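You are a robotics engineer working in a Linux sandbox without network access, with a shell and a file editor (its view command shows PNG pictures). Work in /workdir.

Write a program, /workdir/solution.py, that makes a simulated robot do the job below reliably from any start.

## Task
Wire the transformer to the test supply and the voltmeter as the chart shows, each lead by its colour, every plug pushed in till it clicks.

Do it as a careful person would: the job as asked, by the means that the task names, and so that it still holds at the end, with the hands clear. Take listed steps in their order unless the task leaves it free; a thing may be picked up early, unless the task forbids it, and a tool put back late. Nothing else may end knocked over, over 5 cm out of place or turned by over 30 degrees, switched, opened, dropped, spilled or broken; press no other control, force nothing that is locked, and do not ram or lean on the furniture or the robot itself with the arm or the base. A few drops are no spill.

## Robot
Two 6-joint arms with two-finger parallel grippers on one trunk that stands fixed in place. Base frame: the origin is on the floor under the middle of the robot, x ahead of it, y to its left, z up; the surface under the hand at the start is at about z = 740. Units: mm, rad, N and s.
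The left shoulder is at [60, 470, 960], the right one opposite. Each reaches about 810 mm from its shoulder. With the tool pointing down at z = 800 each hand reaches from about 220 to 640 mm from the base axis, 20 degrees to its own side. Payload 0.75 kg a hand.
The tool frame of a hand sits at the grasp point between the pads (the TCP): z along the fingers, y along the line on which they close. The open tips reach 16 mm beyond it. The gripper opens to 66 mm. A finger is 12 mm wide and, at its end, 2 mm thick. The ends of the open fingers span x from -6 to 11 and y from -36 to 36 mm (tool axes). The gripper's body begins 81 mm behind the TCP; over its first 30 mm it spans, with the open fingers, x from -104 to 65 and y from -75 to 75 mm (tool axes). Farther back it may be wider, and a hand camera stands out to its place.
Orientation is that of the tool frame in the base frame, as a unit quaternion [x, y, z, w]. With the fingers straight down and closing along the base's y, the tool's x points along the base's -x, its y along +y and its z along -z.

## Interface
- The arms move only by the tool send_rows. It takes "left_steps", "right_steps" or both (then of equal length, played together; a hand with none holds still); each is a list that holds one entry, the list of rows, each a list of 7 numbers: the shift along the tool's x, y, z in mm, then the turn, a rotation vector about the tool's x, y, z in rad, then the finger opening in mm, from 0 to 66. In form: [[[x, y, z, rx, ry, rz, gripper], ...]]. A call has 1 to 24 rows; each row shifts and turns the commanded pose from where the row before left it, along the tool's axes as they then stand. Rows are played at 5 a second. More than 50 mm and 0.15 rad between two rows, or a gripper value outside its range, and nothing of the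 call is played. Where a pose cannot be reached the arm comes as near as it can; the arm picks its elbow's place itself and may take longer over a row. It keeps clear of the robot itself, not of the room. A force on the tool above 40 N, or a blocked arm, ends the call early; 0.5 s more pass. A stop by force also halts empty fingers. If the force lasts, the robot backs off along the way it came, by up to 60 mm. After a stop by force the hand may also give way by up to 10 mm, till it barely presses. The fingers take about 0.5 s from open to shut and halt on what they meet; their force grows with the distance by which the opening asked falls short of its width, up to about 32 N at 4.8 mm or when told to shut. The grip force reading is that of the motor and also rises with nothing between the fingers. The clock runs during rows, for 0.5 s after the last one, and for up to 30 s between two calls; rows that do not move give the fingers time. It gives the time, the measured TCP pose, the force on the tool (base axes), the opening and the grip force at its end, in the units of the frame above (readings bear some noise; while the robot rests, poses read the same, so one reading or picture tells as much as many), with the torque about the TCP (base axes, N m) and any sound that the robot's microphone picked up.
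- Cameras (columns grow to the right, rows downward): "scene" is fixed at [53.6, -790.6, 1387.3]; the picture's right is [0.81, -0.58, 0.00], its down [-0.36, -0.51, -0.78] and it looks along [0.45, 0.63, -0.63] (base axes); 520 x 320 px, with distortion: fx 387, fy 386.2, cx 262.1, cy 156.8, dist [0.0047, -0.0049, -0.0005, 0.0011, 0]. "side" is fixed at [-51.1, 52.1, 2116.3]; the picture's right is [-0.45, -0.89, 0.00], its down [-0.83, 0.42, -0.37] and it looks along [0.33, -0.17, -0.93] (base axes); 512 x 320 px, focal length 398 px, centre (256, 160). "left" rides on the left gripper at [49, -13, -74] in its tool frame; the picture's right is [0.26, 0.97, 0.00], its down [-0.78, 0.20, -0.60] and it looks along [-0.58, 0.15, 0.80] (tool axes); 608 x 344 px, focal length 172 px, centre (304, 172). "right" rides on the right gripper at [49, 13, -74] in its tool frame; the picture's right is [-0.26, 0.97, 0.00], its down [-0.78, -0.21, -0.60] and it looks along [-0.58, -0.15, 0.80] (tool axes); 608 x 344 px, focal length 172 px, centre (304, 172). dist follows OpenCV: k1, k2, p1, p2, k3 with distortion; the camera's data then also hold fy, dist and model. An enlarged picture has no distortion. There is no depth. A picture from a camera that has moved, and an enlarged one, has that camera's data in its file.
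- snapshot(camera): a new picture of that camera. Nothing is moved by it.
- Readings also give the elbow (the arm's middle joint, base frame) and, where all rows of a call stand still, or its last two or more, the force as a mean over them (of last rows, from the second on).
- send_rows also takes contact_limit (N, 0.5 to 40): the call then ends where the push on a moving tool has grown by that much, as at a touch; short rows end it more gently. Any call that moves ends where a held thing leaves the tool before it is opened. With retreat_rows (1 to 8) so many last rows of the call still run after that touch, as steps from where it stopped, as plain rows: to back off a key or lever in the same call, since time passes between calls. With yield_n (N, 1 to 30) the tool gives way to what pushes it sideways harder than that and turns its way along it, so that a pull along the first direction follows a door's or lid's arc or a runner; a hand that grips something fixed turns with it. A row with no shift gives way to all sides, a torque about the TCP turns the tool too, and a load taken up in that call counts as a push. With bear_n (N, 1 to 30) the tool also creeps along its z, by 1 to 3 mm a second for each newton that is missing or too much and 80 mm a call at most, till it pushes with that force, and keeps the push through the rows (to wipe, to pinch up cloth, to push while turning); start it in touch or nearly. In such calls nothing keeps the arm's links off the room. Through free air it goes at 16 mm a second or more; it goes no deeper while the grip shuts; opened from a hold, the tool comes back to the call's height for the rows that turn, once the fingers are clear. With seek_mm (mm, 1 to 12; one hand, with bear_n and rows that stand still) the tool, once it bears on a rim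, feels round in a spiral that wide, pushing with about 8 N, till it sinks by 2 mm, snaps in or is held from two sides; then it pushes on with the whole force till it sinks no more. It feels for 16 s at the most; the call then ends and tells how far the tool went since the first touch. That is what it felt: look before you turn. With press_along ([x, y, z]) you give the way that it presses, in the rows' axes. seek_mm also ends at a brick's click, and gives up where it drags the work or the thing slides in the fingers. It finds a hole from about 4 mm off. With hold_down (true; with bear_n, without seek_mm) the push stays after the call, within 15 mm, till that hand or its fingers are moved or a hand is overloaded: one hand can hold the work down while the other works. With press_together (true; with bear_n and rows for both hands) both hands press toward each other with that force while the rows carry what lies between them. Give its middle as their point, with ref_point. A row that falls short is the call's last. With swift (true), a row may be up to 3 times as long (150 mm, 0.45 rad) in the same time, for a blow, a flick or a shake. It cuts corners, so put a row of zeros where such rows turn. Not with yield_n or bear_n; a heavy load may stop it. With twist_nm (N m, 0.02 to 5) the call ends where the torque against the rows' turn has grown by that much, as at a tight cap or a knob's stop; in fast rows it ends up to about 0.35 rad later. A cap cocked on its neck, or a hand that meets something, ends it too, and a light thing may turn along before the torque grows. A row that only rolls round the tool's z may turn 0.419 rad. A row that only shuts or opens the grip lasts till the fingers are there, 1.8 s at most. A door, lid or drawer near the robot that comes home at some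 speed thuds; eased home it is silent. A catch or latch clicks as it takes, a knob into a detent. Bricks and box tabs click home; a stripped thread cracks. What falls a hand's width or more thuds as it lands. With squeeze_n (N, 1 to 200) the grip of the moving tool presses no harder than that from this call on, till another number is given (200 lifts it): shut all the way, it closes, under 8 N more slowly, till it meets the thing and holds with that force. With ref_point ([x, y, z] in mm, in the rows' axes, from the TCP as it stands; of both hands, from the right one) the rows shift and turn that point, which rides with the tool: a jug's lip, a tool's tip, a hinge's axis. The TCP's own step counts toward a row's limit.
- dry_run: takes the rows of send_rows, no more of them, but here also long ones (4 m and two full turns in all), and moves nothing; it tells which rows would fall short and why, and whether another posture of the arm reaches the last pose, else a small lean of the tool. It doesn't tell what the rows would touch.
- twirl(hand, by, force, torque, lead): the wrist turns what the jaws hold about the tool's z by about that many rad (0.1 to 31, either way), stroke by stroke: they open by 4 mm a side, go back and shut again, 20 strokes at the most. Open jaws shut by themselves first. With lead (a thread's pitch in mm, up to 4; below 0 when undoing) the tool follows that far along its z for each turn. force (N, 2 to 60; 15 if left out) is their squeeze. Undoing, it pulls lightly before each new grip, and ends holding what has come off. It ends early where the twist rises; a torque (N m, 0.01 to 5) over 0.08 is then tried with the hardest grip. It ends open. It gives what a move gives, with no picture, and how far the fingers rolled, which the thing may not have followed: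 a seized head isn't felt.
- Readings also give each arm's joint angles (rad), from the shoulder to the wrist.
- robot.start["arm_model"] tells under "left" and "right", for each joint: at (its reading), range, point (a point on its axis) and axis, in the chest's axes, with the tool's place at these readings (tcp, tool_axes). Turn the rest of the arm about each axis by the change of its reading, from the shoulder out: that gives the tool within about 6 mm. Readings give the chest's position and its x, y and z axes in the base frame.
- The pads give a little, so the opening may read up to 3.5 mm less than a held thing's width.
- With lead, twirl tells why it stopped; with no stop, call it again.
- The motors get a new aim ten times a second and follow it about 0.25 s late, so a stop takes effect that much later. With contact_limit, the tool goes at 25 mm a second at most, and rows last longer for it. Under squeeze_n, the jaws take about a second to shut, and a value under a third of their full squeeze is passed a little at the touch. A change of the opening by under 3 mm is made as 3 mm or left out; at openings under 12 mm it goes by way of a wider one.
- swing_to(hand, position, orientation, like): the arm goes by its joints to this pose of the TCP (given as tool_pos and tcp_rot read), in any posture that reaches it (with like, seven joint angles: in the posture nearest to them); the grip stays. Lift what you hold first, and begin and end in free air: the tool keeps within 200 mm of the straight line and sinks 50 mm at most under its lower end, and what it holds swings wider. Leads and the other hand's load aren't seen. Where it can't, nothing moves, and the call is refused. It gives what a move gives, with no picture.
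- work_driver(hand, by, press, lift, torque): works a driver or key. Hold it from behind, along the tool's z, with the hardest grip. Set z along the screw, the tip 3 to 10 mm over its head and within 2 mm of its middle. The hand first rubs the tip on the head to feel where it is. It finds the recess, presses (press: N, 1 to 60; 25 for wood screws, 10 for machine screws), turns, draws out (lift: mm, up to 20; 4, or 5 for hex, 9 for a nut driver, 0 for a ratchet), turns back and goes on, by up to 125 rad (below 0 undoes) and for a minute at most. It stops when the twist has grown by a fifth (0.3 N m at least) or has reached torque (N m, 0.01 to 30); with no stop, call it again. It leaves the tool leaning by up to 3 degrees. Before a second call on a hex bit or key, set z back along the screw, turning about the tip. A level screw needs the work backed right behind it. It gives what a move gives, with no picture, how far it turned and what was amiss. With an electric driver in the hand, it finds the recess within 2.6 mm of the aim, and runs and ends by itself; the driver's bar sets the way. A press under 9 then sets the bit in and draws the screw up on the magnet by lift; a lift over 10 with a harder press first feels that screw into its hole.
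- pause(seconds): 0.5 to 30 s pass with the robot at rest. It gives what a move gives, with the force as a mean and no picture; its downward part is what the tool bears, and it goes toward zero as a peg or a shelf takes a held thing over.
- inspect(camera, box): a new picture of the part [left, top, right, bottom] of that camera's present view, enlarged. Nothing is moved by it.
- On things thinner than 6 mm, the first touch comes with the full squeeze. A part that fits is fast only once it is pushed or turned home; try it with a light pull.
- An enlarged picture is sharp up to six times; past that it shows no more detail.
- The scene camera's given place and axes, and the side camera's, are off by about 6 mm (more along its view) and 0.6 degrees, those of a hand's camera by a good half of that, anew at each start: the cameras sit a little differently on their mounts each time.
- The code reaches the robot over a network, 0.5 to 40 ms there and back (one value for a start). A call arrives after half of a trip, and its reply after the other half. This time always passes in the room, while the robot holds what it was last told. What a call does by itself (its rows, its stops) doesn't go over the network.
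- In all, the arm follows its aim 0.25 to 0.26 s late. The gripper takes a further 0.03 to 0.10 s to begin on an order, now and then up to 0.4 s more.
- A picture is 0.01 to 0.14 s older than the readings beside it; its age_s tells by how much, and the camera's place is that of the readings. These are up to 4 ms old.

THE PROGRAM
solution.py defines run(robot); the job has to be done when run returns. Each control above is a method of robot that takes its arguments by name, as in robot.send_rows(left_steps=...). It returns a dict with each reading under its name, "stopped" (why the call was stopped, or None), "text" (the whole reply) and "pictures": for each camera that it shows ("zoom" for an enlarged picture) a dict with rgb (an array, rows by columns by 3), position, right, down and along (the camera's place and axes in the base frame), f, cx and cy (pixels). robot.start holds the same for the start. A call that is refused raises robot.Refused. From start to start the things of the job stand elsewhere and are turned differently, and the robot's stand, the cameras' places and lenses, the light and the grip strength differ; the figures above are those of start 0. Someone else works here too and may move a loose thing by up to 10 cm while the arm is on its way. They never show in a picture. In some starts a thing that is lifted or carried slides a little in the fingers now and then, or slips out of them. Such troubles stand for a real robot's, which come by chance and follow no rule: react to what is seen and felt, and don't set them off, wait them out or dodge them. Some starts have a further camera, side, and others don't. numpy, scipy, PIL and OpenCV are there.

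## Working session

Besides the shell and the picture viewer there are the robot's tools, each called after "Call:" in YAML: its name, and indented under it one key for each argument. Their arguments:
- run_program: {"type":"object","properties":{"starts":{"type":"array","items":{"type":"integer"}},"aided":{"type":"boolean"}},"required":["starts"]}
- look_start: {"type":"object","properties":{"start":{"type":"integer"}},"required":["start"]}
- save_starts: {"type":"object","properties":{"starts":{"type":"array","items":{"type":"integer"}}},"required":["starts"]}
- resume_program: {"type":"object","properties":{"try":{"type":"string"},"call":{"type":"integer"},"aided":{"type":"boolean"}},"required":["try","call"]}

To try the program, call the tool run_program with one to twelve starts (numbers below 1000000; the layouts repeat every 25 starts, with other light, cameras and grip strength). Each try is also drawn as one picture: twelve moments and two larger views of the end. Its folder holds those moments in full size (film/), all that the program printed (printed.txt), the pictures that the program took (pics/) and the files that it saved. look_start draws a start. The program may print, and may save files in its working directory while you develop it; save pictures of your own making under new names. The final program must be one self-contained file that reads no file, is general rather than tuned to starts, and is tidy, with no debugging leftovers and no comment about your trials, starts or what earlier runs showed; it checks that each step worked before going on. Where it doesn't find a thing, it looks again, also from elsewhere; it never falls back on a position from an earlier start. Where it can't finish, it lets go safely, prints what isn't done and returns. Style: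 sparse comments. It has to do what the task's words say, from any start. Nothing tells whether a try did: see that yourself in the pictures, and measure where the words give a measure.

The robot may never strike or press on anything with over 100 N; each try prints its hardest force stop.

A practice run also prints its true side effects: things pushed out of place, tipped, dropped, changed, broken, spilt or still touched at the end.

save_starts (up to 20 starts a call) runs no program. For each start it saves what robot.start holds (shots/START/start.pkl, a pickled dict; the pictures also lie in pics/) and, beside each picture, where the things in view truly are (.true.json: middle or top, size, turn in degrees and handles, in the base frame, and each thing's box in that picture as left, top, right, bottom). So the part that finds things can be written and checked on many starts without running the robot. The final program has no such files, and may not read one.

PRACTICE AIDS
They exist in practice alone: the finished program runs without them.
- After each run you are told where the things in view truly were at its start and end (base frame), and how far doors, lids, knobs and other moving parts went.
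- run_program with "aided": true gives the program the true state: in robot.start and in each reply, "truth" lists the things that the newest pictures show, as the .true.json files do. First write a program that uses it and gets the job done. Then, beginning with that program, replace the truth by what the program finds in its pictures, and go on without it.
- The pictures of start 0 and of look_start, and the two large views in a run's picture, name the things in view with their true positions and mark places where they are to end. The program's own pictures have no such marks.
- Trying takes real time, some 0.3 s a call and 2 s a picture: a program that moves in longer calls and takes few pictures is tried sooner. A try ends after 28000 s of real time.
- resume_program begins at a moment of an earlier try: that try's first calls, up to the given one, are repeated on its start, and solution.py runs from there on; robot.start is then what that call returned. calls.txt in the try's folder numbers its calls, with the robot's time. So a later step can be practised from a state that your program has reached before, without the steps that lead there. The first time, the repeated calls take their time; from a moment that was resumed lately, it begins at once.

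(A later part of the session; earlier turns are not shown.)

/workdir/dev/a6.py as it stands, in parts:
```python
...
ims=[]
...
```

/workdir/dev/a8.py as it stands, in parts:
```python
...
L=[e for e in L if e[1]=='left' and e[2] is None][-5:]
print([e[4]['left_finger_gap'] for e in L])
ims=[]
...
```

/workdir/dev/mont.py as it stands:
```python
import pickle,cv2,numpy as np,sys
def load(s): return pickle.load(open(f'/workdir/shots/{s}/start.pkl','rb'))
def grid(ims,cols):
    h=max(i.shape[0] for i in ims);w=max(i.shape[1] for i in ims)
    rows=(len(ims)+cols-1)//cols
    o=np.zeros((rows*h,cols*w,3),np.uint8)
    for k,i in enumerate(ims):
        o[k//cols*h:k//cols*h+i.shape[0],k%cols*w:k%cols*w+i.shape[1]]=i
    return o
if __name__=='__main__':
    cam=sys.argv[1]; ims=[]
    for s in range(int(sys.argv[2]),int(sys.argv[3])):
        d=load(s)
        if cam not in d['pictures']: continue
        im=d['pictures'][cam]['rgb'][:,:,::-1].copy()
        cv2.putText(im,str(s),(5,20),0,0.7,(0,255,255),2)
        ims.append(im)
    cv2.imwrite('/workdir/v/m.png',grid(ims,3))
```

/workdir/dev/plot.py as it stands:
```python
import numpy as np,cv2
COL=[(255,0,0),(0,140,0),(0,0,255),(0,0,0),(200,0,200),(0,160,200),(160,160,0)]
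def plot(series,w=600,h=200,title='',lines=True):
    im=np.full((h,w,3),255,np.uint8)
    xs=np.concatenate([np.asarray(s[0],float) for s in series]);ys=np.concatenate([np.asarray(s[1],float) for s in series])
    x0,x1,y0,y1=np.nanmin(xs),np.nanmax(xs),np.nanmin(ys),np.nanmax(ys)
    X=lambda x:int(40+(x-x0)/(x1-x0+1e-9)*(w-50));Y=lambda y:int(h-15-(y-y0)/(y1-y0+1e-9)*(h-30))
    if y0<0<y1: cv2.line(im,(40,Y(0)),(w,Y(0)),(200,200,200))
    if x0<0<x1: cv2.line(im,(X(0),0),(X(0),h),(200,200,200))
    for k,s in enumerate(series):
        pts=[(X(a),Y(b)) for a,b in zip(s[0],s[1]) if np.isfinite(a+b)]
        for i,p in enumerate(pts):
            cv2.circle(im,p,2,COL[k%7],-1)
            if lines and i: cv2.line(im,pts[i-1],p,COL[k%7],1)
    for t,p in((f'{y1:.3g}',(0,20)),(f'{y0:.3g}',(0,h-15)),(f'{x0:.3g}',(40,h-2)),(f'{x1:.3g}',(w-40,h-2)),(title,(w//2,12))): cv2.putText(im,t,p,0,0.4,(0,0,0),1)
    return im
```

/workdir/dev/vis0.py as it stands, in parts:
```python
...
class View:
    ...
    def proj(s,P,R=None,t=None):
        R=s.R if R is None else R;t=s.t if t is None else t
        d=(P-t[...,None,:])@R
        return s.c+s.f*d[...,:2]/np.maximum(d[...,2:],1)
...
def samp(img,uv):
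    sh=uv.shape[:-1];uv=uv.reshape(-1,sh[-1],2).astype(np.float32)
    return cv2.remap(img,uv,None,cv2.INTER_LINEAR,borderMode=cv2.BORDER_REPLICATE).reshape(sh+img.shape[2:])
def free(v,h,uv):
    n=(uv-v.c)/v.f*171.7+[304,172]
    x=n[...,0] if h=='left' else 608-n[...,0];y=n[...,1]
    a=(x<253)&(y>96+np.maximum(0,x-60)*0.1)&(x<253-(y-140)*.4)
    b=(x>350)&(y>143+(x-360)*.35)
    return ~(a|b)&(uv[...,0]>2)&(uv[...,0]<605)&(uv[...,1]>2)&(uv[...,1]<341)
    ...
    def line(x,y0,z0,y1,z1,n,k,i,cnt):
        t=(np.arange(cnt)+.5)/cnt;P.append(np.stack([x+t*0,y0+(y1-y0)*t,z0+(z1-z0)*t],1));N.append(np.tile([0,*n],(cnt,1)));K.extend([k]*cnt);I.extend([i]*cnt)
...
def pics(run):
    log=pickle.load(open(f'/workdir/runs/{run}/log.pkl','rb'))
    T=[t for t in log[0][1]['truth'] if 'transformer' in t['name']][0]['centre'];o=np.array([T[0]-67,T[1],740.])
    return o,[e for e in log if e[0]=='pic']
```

View /workdir/v/m.png

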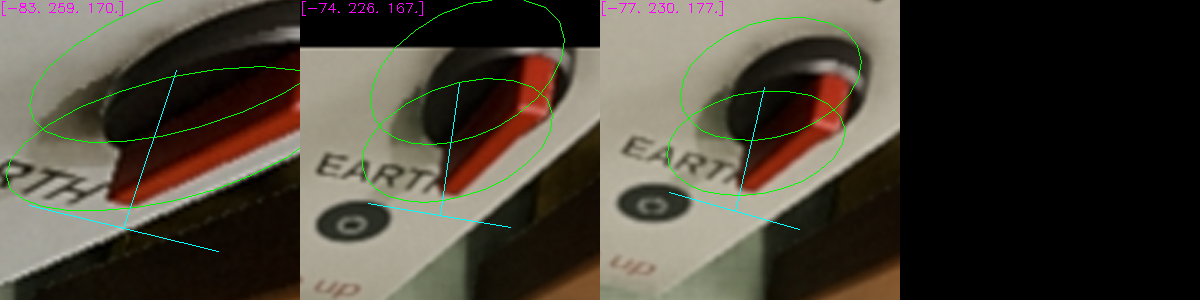

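```bash
cd /workdir/dev; cat > a11.py <<'E'
from vis0 import *;from mont import grid
from plot import plot
F=[f for f in pickle.load(open('fits.pkl','rb')) if f['frac']>.9 and not f['zoom']]
cache={};S={}
for f in F:
    if f['run'] not in cache: cache[f['run']]=pics(f['run'])
    o,L=cache[f['run']]
    e=[e for e in L if e[4]['time']==f['r']['time'] and e[2] is None and e[1]==f['h']][0]
    v=View(e[3],o);v.R,v.t=f['R'],f['t']
    P=np.random.rand(3000,3)*[-200,800,0]+[-20,-400,0];uv=v.proj(P);ok=free(v,f['h'],uv)
    if ok.sum()<100: continue
    tb=np.median(samp(v.rgb,uv[ok][None])[0],0)
    S.setdefault('table',[]).append(samp(v.rgb,uv[ok][:40][None])[0]/tb);S.setdefault(f['run']+f['h'],[]).append(tb[None])
    for t in e[5]:
        if 'plug' not in t['name']: continue
        a=np.radians(t['yaw']+90);d=np.array([np.cos(a),np.sin(a),0]);c=np.array(t['centre'])-o
        P=c+np.linspace(-12,4,5)[:,None]*d;uv=v.proj(P)
        if not free(v,f['h'],uv).all() or np.linalg.norm(c-v.t)>260: continue
        w=np.cross(d,c-v.t);w/=np.linalg.norm(w)
        uv=v.proj(np.vstack([P+w*k for k in(-3.5,0,3.5)]))
        S.setdefault(t['name'],[]).append(samp(v.rgb,uv[None])[0]/tb)
im=np.full((700,1400,3),255,np.uint8)
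col={'blue plug':(255,0,0),'red plug':(0,0,255),'brown plug':(0,120,200),'green plug':(0,180,0),'black plug':(0,0,0),'table':(170,170,170)}
for k in sorted(S):
    X=np.vstack(S[k])
    if k not in col: print(k,X.mean(0));continue
    l=np.log(X+.04);a=l[:,0]-l[:,1];b=l[:,2]-l[:,1];m=l.max(1)
    print(k,len(X),[np.percentile(z,[5,50,95]).round(2) for z in(a,b,m)])
    for x,y,z in zip(a,b,m):
        cv2.circle(im,(int(350+x*150),int(350-y*150)),1,col[k],-1);cv2.circle(im,(int(750+np.hypot(x,y)*250),int(100-z*200)),1,col[k],-1)
cv2.line(im,(0,350),(700,350),0);cv2.line(im,(350,0),(350,700),0)
cv2.imwrite('../v/m.png',im)
E
python a11.py
```

```text
007_start13left [149.88 156.62 141.12]
007_start13right [158.88 162.   139.38]
007_start22left [151.44 158.56 130.39]
007_start22right [155.4 161.7 136.1]
007_start2left [138.75 146.5  130.5 ]
007_start2right [168.75 177.25 160.12]
007_start6left [152.93 158.14 135.57]
007_start6right [148.7 154.3 130.9]
black plug 120 [array([-0.01,  0.07,  0.13]), array([-0.06,  0.02,  0.1 ]), array([-1.39, -0.6 ,  0.06])]
blue plug 45 [array([-1.3 , -0.84, -0.32]), array([0.42, 0.66, 0.72]), array([-0.05,  0.12,  0.22])]
brown plug 180 [array([0.33, 0.61, 0.7 ]), array([-1.42, -0.74, -0.25]), array([-0.66, -0.29,  0.08])]
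green plug 465 [array([-0.98, -0.41, -0.16]), array([-1.08, -0.46, -0.14]), array([-0.5 , -0.07,  0.15])]
red plug 330 [array([0.39, 0.88, 1.57]), array([-1.29, -0.13,  0.05]), array([-0.18,  0.24,  0.37])]
table 2000 [array([-0.05, -0.  ,  0.07]), array([-0.18, -0.  ,  0.08]), array([-0.49,  0.05,  0.27])]
```

View /workdir/v/m.png

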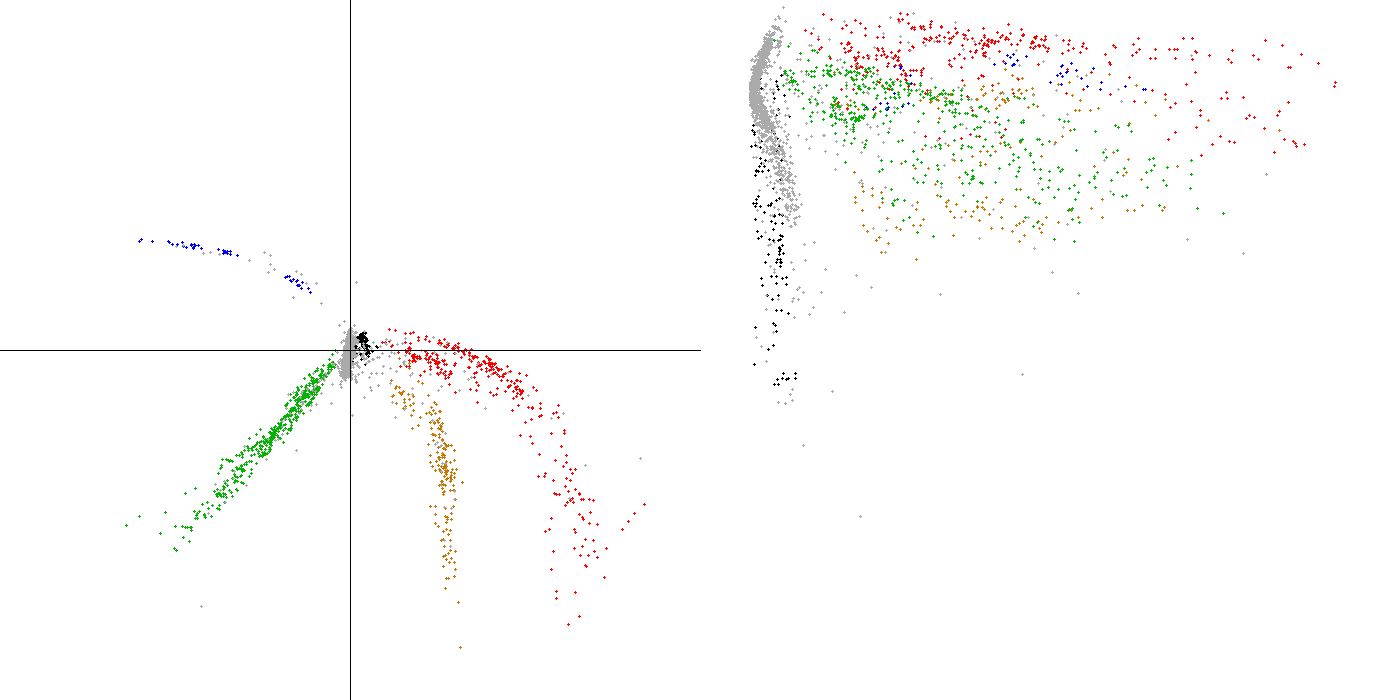

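```bash
mkdir -p /workdir/dev/src; cd /workdir/dev/src; cat > s1_geom.py <<'E'
"""Wire the transformer to the test supply and the voltmeter.

Work is done in the bench frame: the origin lies on the table under the middle of the
transformer's panel, x runs into the panels, y to the left, z up.
"""
import cv2
import numpy as np
from scipy.ndimage import gaussian_filter1d
from scipy.spatial.transform import Rotation

CHART = {
    'brown': ('supply L', 'primary 230 V'),
    'blue': ('supply N', 'primary 0'),
    'green': ('supply earth', 'transformer earth'),
    'black': ('voltmeter COM', 'secondary 0'),
    'red': ('voltmeter V', 'secondary 24 V'),
}

# Instrument fronts: socket -> (instrument, y)
SOCKETS = {
    'supply L': ('supply', 255.8), 'supply N': ('supply', 217.8), 'supply earth': ('supply', 179.9),
    'transformer earth': ('transformer', 95.), 'primary 0': ('transformer', 59.),
    'primary 230 V': ('transformer', 23.), 'secondary 0': ('transformer', -23.),
    'secondary 12 V': ('transformer', -59.), 'secondary 24 V': ('transformer', -95.),
    'voltmeter COM': ('voltmeter', -182.), 'voltmeter V': ('voltmeter', -222.),
}
SOCKET_Z = 46.
TABLE_Z = 740.

# Plug, along its axis from the front of its body
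PIN, BODY, CONE, FLAT = 16., 28., 9., 6.

X, Y, Z = np.eye(3)
rng = np.random.default_rng(0)


def rx(a):
    c, s = np.cos(a), np.sin(a)
    return np.array([[1, 0, 0], [0, c, -s], [0, s, c]])


def ry(a):
    c, s = np.cos(a), np.sin(a)
    return np.array([[c, 0, s], [0, 1, 0], [-s, 0, c]])


def rz(a):
    c, s = np.cos(a), np.sin(a)
    return np.array([[c, -s, 0], [s, c, 0], [0, 0, 1]])


def rot(v):
    return Rotation.from_rotvec(v).as_matrix()


def rotvec(R):
    return Rotation.from_matrix(R).as_rotvec()


def norm(v):
    return np.linalg.norm(v, axis=-1)


def unit(v):
    return v / (norm(v)[..., None] + 1e-12)


def ramp(x, lo, hi):
    return np.clip((x - lo) / (hi - lo), 0, 1)


def wrap(a):
    return (a + np.pi) % (2 * np.pi) - np.pi


def hand_axes(tilt, yaw=0., roll=0.):
    """Fingers down and leaning forward by tilt, the camera in front (degrees)."""
    tilt, yaw, roll = np.radians([tilt, yaw, roll])
    return rz(yaw) @ rx(roll) @ ry(np.pi - tilt) @ rz(np.pi)

E
cat > s2_view.py <<'E'

# ---------------------------------------------------------------- pictures

# A finger in tool axes, y counted outward from its pad
FINGER_TIP = np.array([[9, 0, 16.7], [9, 2, 16.7], [-.4, 0, 16.7], [-.4, 2, 16.7],
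                       [21, 0, -38], [21, 21, -38], [-13, 0, -38], [-13, 21, -38]])
FINGER_ROOT = np.array([[x, y, z] for x, z in ((21, -38), (31, -49), (29, -60), (22, -70),
                                               (-19, -58), (-13, -38)) for y in (0, 25)])


def finger(points, gap, side):
    return (points + [0, gap / 2, 0]) * [1, side, 1]


def sample(image, uv):
    shape = uv.shape[:-1]
    uv = uv.reshape(-1, shape[-1], 2).astype(np.float32)
    out = cv2.remap(image, uv, None, cv2.INTER_LINEAR, borderMode=cv2.BORDER_REPLICATE)
    return out.reshape(shape + image.shape[2:])


class View:
    """A hand camera's picture; t and R place the camera (right, down, along)."""

    def __init__(self, picture, t, R):
        self.rgb = picture['rgb'].astype(np.float32)
        self.gray = self.rgb.mean(2)
        self.f = picture['f']
        self.c = np.array([picture['cx'], picture['cy']]) - .5
        self.t, self.R = t, R
        self.mask = np.zeros(self.gray.shape, np.uint8)
        self.mask[2:-2, 2:-2] = 1

    def project(self, P, t=None, R=None):
        t, R = (self.t, self.R) if t is None else (t, R)
        d = (P - t[..., None, :]) @ R
        return self.c + self.f * d[..., :2] / np.maximum(d[..., 2:], 1)

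    def ray(self, uv):
        return unit(self.R @ np.r_[(uv - self.c) / self.f, 1])

    def move(self, x):
        self.t, self.R = self.t + x[3:], rot(x[:3]) @ self.R

    def hide(self, P, margin=0.):
        """Mask out the convex hull of these points."""
        if ((P - self.t) @ self.R[:, 2]).min() < 3:
            return
        hull = cv2.convexHull(np.clip(self.project(P), -1e4, 1e4).round().astype(np.int32))
        cv2.fillConvexPoly(self.mask, hull, 0)
        cv2.polylines(self.mask, [hull], True, 0, max(1, int(2 * margin * self.f)))

    def shows(self, uv):
        rows, cols = self.mask.shape
        return self.mask[np.clip(uv[..., 1], 0, rows - 1).astype(int),
                         np.clip(uv[..., 0], 0, cols - 1).astype(int)] > 0


def image_normals(view, P, T, N):
    """Pixels of edge points P with tangents T, their normals towards N, and px/mm across."""
    uv = view.project(P)
    n = unit(view.project(P + .1 * T) - uv)[:, ::-1] * [1, -1]
    scale = 10 * (n * (view.project(P + .1 * N) - uv)).sum(1)
    return uv, n * np.where(scale < 0, -1, 1)[:, None], abs(scale)


def profiles(image, uv, n, reach):
    at = np.arange(-reach - 6, reach + 6.1, .5)
    line = uv[:, None] + at[:, None] * n[:, None]
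    along = (n[:, ::-1] * [1, -1])[:, None]
    return at, sum(sample(image, line + k * along) for k in (-1, 0, 1)) / 3


def peaks(at, response, reach):
    """Place and height of the best peak near the middle of each profile."""
    i = np.arange(len(response))
    j = (response * np.exp(-.5 * (at / reach) ** 2))[:, 12:-12].argmax(1) + 12
    for _ in range(2):
        j = j + (response[i, j + 1] > response[i, j]) - (response[i, j - 1] > response[i, j])
    a, b, c = response[i, j - 1], response[i, j], response[i, j + 1]
    return at[j] + .5 * np.clip(.5 * (a - c) / np.minimum(a - 2 * b + c, -1e-6), -1, 1), b


def search(score, cov, rounds, first=1200):
    """Cross-entropy search for the best score(samples, round) under a Gaussian prior."""
    mean, spread, prior = np.zeros(len(cov)), cov, np.linalg.inv(cov)
    for k in range(rounds):
        xs = mean + rng.standard_normal((first if k < 2 else 400, len(cov))) @ np.linalg.cholesky(spread).T
        s = score(xs, k)
        best = np.argsort(.003 * ((xs @ prior) * xs).sum(1) - s)[:35]
        mean, spread = xs[best].mean(0), 1.6 * np.cov(xs[best].T) + .08 * spread
    return mean, s[best].mean()


class Edges:
    """Points on known edges: steps from dark to bright along N, or bright ridges."""

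    def __init__(self):
        self.P, self.T, self.N = np.zeros((3, 0, 3))
        self.step, self.weight, self.part = np.zeros(0, bool), np.zeros(0), np.zeros(0, str)

    def add(self, P, T, N, step, weight, part):
        for name, value in dict(P=P, T=T + 0 * P, N=N + 0 * P, step=[step] * len(P),
                                weight=[weight] * len(P), part=[part] * len(P)).items():
            setattr(self, name, np.concatenate([getattr(self, name), value]))

    def line(self, a, b, N, count, part='', step=True, weight=1.):
        a, b = np.array(a, float), np.array(b, float)
        self.add(a + np.outer((np.arange(count) + .5) / count, b - a), unit(b - a), N, step, weight, part)

    def ring(self, centre, radius, count, part, step=False):
        a = np.arange(count) * 2 * np.pi / count
        N = np.c_[0 * a, np.cos(a), np.sin(a)]
        self.add(centre + radius * N, np.cross(X, N), N, step, 1., part)

    def slide(self, view, reach):
        """Turn the view by the picture shift that lays these edges best on the picture's."""
        uv, n, scale = image_normals(view, self.P, self.T, self.N)
        ok = view.shows(uv)
        if ok.sum() < 30:
            return
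        uv, n, s = uv[ok], n[ok], max(1., .4 * np.median(scale[ok]))
        gy, gx = np.gradient(cv2.GaussianBlur(np.log(view.gray + 15), (0, 0), s))
        (gxy, gxx), gyy = np.gradient(gx), np.gradient(gy)[0]
        at = np.arange(-reach, reach + .1, max(.8 * s, reach / 25))
        shifts = np.stack(np.meshgrid(at, at), -1).reshape(-1, 1, 2)
        slope = (sample(np.dstack([gx, gy]), uv + shifts) * n).sum(-1)
        bend = (sample(np.dstack([gxx, 2 * gxy, gyy]), uv + shifts)
                * np.c_[n[:, 0] ** 2, n[:, 0] * n[:, 1], n[:, 1] ** 2]).sum(-1)
        fit = np.tanh(np.where(self.step[ok], 6 * s * slope, -12 * s * s * bend)).sum(1)
        view.move(np.r_[np.cross(view.ray(uv.mean(0) + shifts[fit.argmax(), 0]), view.ray(uv.mean(0))), 0, 0, 0])

    def fit(self, view, cov, reaches=(6, 5, 4, 3, 2.5, 2)):
        """Move the view onto the edges. Returns the points that fit, those in sight, the information."""
        prior, x = np.linalg.inv(cov), np.zeros(6)
        steps = np.diag([1e-4] * 3 + [1e-2] * 3)
        for reach in reaches:
            uv, n, scale = image_normals(view, self.P, self.T, self.N)
            seen = view.shows(uv)
            if seen.sum() < 12:
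                return seen & False, seen, np.zeros((6, 6))
            at, values = profiles(view.gray, uv, n, reach)
            s = 2 * max(1., .3 * np.median(scale[seen]))
            d, height = peaks(at, np.where(self.step[:, None], s * gaussian_filter1d(values, s, order=1),
                                           -s * s * gaussian_filter1d(values, s, order=2)), reach)
            ok, found = seen & (height > 2) & (abs(d) < reach), uv + d[:, None] * n
            for _ in range(3):
                uv = view.project(self.P)
                r = ((found - uv) * n).sum(1)
                moved = view.project(self.P, view.t + steps[:, 3:], rot(steps[:, :3]) @ view.R)
                J = (((moved - uv) * n).sum(-1) / steps.sum(1)[:, None]).T
                w = 4 * ok * self.weight / (1 + (4 * r / reach) ** 2) ** 2
                H = J.T @ (J * w[:, None])
                dx = np.linalg.solve(H + prior, J.T @ (w * r) - prior @ x)
                x += dx
                view.move(dx)
        return ok & (abs(r) < 1.2), seen, H


def panel_edges():
    e = Edges()
    radius = {'supply': 8.14, 'transformer': 8.82, 'voltmeter': 8.58}
    for part, y in SOCKETS.values():
        e.ring(np.array([0, y, SOCKET_Z]), radius[part], 36, part, step=part == 'supply')
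        e.ring(np.array([-.4, y, SOCKET_Z]), 2.54, 18, part)
    e.line((0, 0, 24), (0, 0, 76), Y, 16, 'transformer', step=False)
    e.line((.84, 110, -.9), (.84, -110, -.9), -Z, 36, 'transformer', weight=.3)
    for y, N in ((-157.8, -Y), (-246.3, Y)):
        e.line((0, y, 75), (0, y, 129), N, 12, 'voltmeter')
    for z, N in ((73.7, Z), (132.4, -Z)):
        e.line((0, -162, z), (0, -244, z), N, 16, 'voltmeter')
    e.line((.63, -160, -.4), (.63, -248, -.4), -Z, 16, 'voltmeter', weight=.3)
    for y, N in ((281.2, -Y), (154.3, Y)):
        e.line((.3, y, 5), (.3, y, 107), N, 16, 'supply', weight=.3)
    for z, N in ((0, Z), (112.8, -Z)):
        e.line((.3, 275, z), (.3, 158, z), N, 18, 'supply', weight=.3)
    return e


def panel_sketch():
    """The fronts' rough colours at 1 px/mm, and where the sketch holds."""
    image, known = np.zeros((165, 580, 3), np.float32), np.zeros((165, 580), np.float32)
    for y0, y1, z0, z1, colour in (
            (285, -260, -14, 0, (130, 145, 115)), (281, 154, 0, 113, (165, 160, 145)),
            (116, -116, 0, 92, (135, 70, 25)), (-152, -252, 0, 135, (35, 38, 33)),
            (-158, -246, 74, 132, (170, 165, 150)), (275, 160, 96, 106, (110, 108, 100)),
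            (78, 8, 72, 83, (165, 130, 100)), (-14, -104, 72, 83, (165, 130, 100)),
            (112, -110, 56, 66, (150, 100, 65)), (-164, -244, 13, 21, (95, 95, 90)),
            (-170, -228, 56, 66, (75, 75, 70))):
        image[150 - z1:150 - z0, 300 - y0:300 - y1] = colour
        known[150 - z1:150 - z0, 300 - y0:300 - y1] = 1
    for _, y in SOCKETS.values():
        cv2.circle(image, (int(300 - y), int(150 - SOCKET_Z)), 8, (45, 48, 45), -1)
    cv2.circle(image, (125, 66), 11, (50, 35, 32), -1)
    return image, known


PANEL = panel_edges()


def match_sketch(view, cov):
    """Move the view so that the fronts' colours lie roughly right. Returns the correlation."""
    def features(rgb):
        log = np.log(rgb + 12).astype(np.float32)
        return np.dstack([log.mean(2), 2.4 * (log[..., 0] - log[..., 1])])

    image, known = panel_sketch()
    sketch, picture = features(image) * known[..., None], features(view.rgb)
    r, c = np.nonzero(known)
    P = np.c_[0 * r, 299.5 - c, 149.5 - r].astype(np.float32)
    seen = np.nonzero(view.shows(view.project(P)))[0]
    if len(seen) < 3000:
        return 0.
    k = rng.choice(seen, 450, replace=False)
    r, c, P = r[k], c[k], P[k]
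    scale = view.f / norm(P - view.t).mean()
    blurs = (8, 7, 5, 4, 4, 3, 3, 2, 2, 2, 1.5, 1.5)

    def score(xs, k):
        a = cv2.GaussianBlur(sketch, (0, 0), blurs[k])[r, c] / cv2.GaussianBlur(known, (0, 0), blurs[k])[r, c, None]
        uv = view.project(P, (view.t + xs[:, 3:]).astype(np.float32), (rot(xs[:, :3]) @ view.R).astype(np.float32))
        b = sample(cv2.GaussianBlur(picture, (0, 0), .7 * blurs[k] * scale), uv)
        w = view.shows(uv)[..., None].astype(np.float32)
        n = w.sum(1, keepdims=True) + 1e-3
        a, b = ((v - (v * w).sum(1, keepdims=True) / n) * w for v in (a, b))
        return ((a * b).sum((1, 2)) / np.sqrt((a * a).sum((1, 2)) * (b * b).sum((1, 2)) + 1e-6)
                * np.minimum(1, n[:, 0, 0] / 330))

    x, value = search(score, cov, len(blurs), 2000)
    view.move(x)
    return value

E
cd ..; cat > f1.py <<'E'
exec(open('src/s1_geom.py').read());exec(open('src/s2_view.py').read())
import pickle
from mont import grid
from scipy.optimize import least_squares
np.set_printoptions(precision=2,suppress=True,linewidth=200)
T0={'left':np.array([48.9,-12.7,-74.]),'right':np.array([48.9,12.8,-74.])}
R0={'left':np.array([[.2567,-.7757,-.5766],[.9665,.2061,.1531],[0,-.5966,.8026]])}
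R0['right']=np.diag([1,-1,1])@R0['left']@np.diag([-1,1,1])
def edges(p,gap):
    e=Edges()
    for s in(-1,1):
        f=lambda q:finger(np.array(q,float),gap,s)
        e.line(f([p[0],p[1],14]),f([p[2],p[3],-20]),X,14,'u%d'%s)
        e.line(f([p[4],p[5],14]),f([p[6],p[7],-20]),-X,14,'l%d'%s)
        e.line(f([7.5,p[8],p[9]]),f([1,p[10],p[11]]),Z,8,'t%d'%s)
    return e
p=np.array([9.6,3,17,14.5,-1,0,-8.5,0,0,16.7,0,16.7])
D=[];ims=[]
for run in('007_start2','007_start6','007_start13','007_start22'):
    log=pickle.load(open(f'../runs/{run}/log.pkl','rb'))
    for h in T0:
        L=[e for e in log if e[0]=='pic' and e[1]==h and e[2] is None][-5:]
        D.append((h,L[:2]))
xs=[np.zeros(6) for d in D]
for it in range(3):
    O=[];ims=[]
    for k,(h,L) in enumerate(D):
        for e in L:
            gap=e[4][h+'_finger_gap'];v=View(e[3],T0[h],R0[h]);v.move(xs[k]);E=edges(p,gap)
            uv,n,sc=image_normals(v,E.P,E.T,E.N);reach=8 if it==0 else 3
            at,val=profiles(np.log(v.gray+20),uv,n,reach);d,hh=peaks(at,gaussian_filter1d(val,2,order=1),reach)
            at,val=profiles(v.gray,uv+d[:,None]*n,n,1.5);d2,hh=peaks(at,gaussian_filter1d(val,2,order=1),1.5);d+=d2
            O.append((k,h,gap,uv+d[:,None]*n,n,hh>3,v))
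            im=cv2.resize(e[3]['rgb'][100:230,170:440,::-1],None,fx=1.5,fy=1.5)
            for a,b in zip(uv,O[-1][3]): cv2.circle(im,tuple(np.int32((a-[170,100]+.5)*1.5)),1,(0,0,255));cv2.circle(im,tuple(np.int32((b-[170,100]+.5)*1.5)),1,(0,255,0))
            ims.append(im)
    def res(z):
        o=[]
        for k,h,gap,m,n,ok,v in O:
            x=z[12+6*k:][:6];uv=v.project(edges(z[:12],gap).P,T0[h]+x[3:],rot(x[:3])@R0[h]);o.append(((m-uv)*n).sum(1)*ok/.3)
        return np.concatenate(o+[z[12:]/np.tile([.006]*3+[3]*3,8),(z[:12]-p)/2])
    z=least_squares(res,np.r_[p,np.concatenate(xs)],loss='soft_l1',x_scale='jac').x;p=z[:12];xs=list(z[12:].reshape(8,6))
    r=res(z)[:-60]*.3;print(p,np.median(abs(r)),r.std())
print(np.array(xs)*([57.3]*3+[1]*3))
cv2.imwrite('../v/m.png',grid(ims,4))
E
python f1.py; python a6.py 2>&1 | tail -12
```

```text
[ 10.82   3.3   18.15  16.29   0.57   0.42 -10.62   3.11   0.18  15.11   0.21  15.01] 0.09209422146413587 1.5005418236059682
[ 10.65   3.18  17.85  16.88   0.69   0.15 -11.28   3.43   0.11  15.22   0.1   15.01] 0.074115878081283 0.5144228130562455
[ 10.53   3.14  17.7   16.93   0.62   0.13 -11.47   3.47   0.12  15.18   0.09  14.98] 0.0727540793388077 0.4859860273036345
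[[ 0.17  0.23 -0.12  5.48 -0.5  -0.15]
 [ 0.2  -0.24  0.13  0.38 -3.2  -4.47]
 [-0.02  0.23  0.28 -3.38  4.    4.4 ]
 [ 0.21  0.05  0.01  1.05 -0.56 -3.95]
 [-0.02 -0.09 -0.03  2.01 -0.09 -3.02]
 [-0.02  0.05 -0.09 -1.25 -1.35  3.71]
 [-0.12 -0.12  0.31 -1.5   0.17  1.37]
 [-0.31 -0.06  0.06  0.03  2.47  1.02]]
[0.98 1.41 2.48 2.   1.45 2.02]
q2 compl [ 0.    0.   -0.04 -0.05  0.06  0.  ] backl [-0.02 -0.01 -0.01 -0.02 -0.   -0.02] scale 0.08598003960634056 [-2.44 -2.31  1.11] 
 res [0.07 0.12 0.06 0.3  0.31 0.49]
('007_start13', 'left') [-0.59 -0.03  0.19  1.32 -0.02  2.9   0.46  0.01 -0.55 -0.   -0.48  0.02 -1.66  1.17  0.17 -0.02 -0.25]
('007_start13', 'right') [ 0.99 -0.01 -0.11 -3.18 -0.52  0.56 -3.08  0.24  3.89  0.13 -0.2  -0.01 -7.47  4.89 -1.52 -0.06  1.73]
('007_start2', 'left') [ 0.09 -0.23  0.67 -0.57  0.    1.09  2.78 -0.67  1.37  0.18 -0.08  0.01  1.37  0.73  1.55  0.04  0.61]
('007_start2', 'right') [-1.11 -0.41  0.42  4.01  1.83 -4.36 -1.49 -2.87 -1.6   0.4  -0.51 -0.    4.16 -4.33  0.13  0.2  -0.71]
('007_start22', 'left') [-1.62  0.69 -0.05  4.54 -0.02 -4.89 -3.21  0.43  0.79  0.15  0.06 -0.03 -0.95 -1.21 -0.43 -0.12  0.35]
('007_start22', 'right') [-0.62  0.24  0.06  2.34  1.91  0.49 -1.91  2.59  1.8   0.11  0.02 -0.03  5.04 -3.62  1.82 -0.08  0.8 ]
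('007_start6', 'left') [-0.32  0.2   0.17  0.77  0.33  2.   -4.1   3.78  3.19  0.05  0.37 -0.02 -0.81  0.61 -1.15 -0.14  1.42]
('007_start6', 'right') [ 0.9   0.33 -0.03 -3.59  2.59  1.14 -0.97  0.42 -3.25  0.06  0.34  0.    4.64  5.86 -2.56  0.03 -1.45]
[0.08 0.07 0.18 0.25 0.15 0.28]
```

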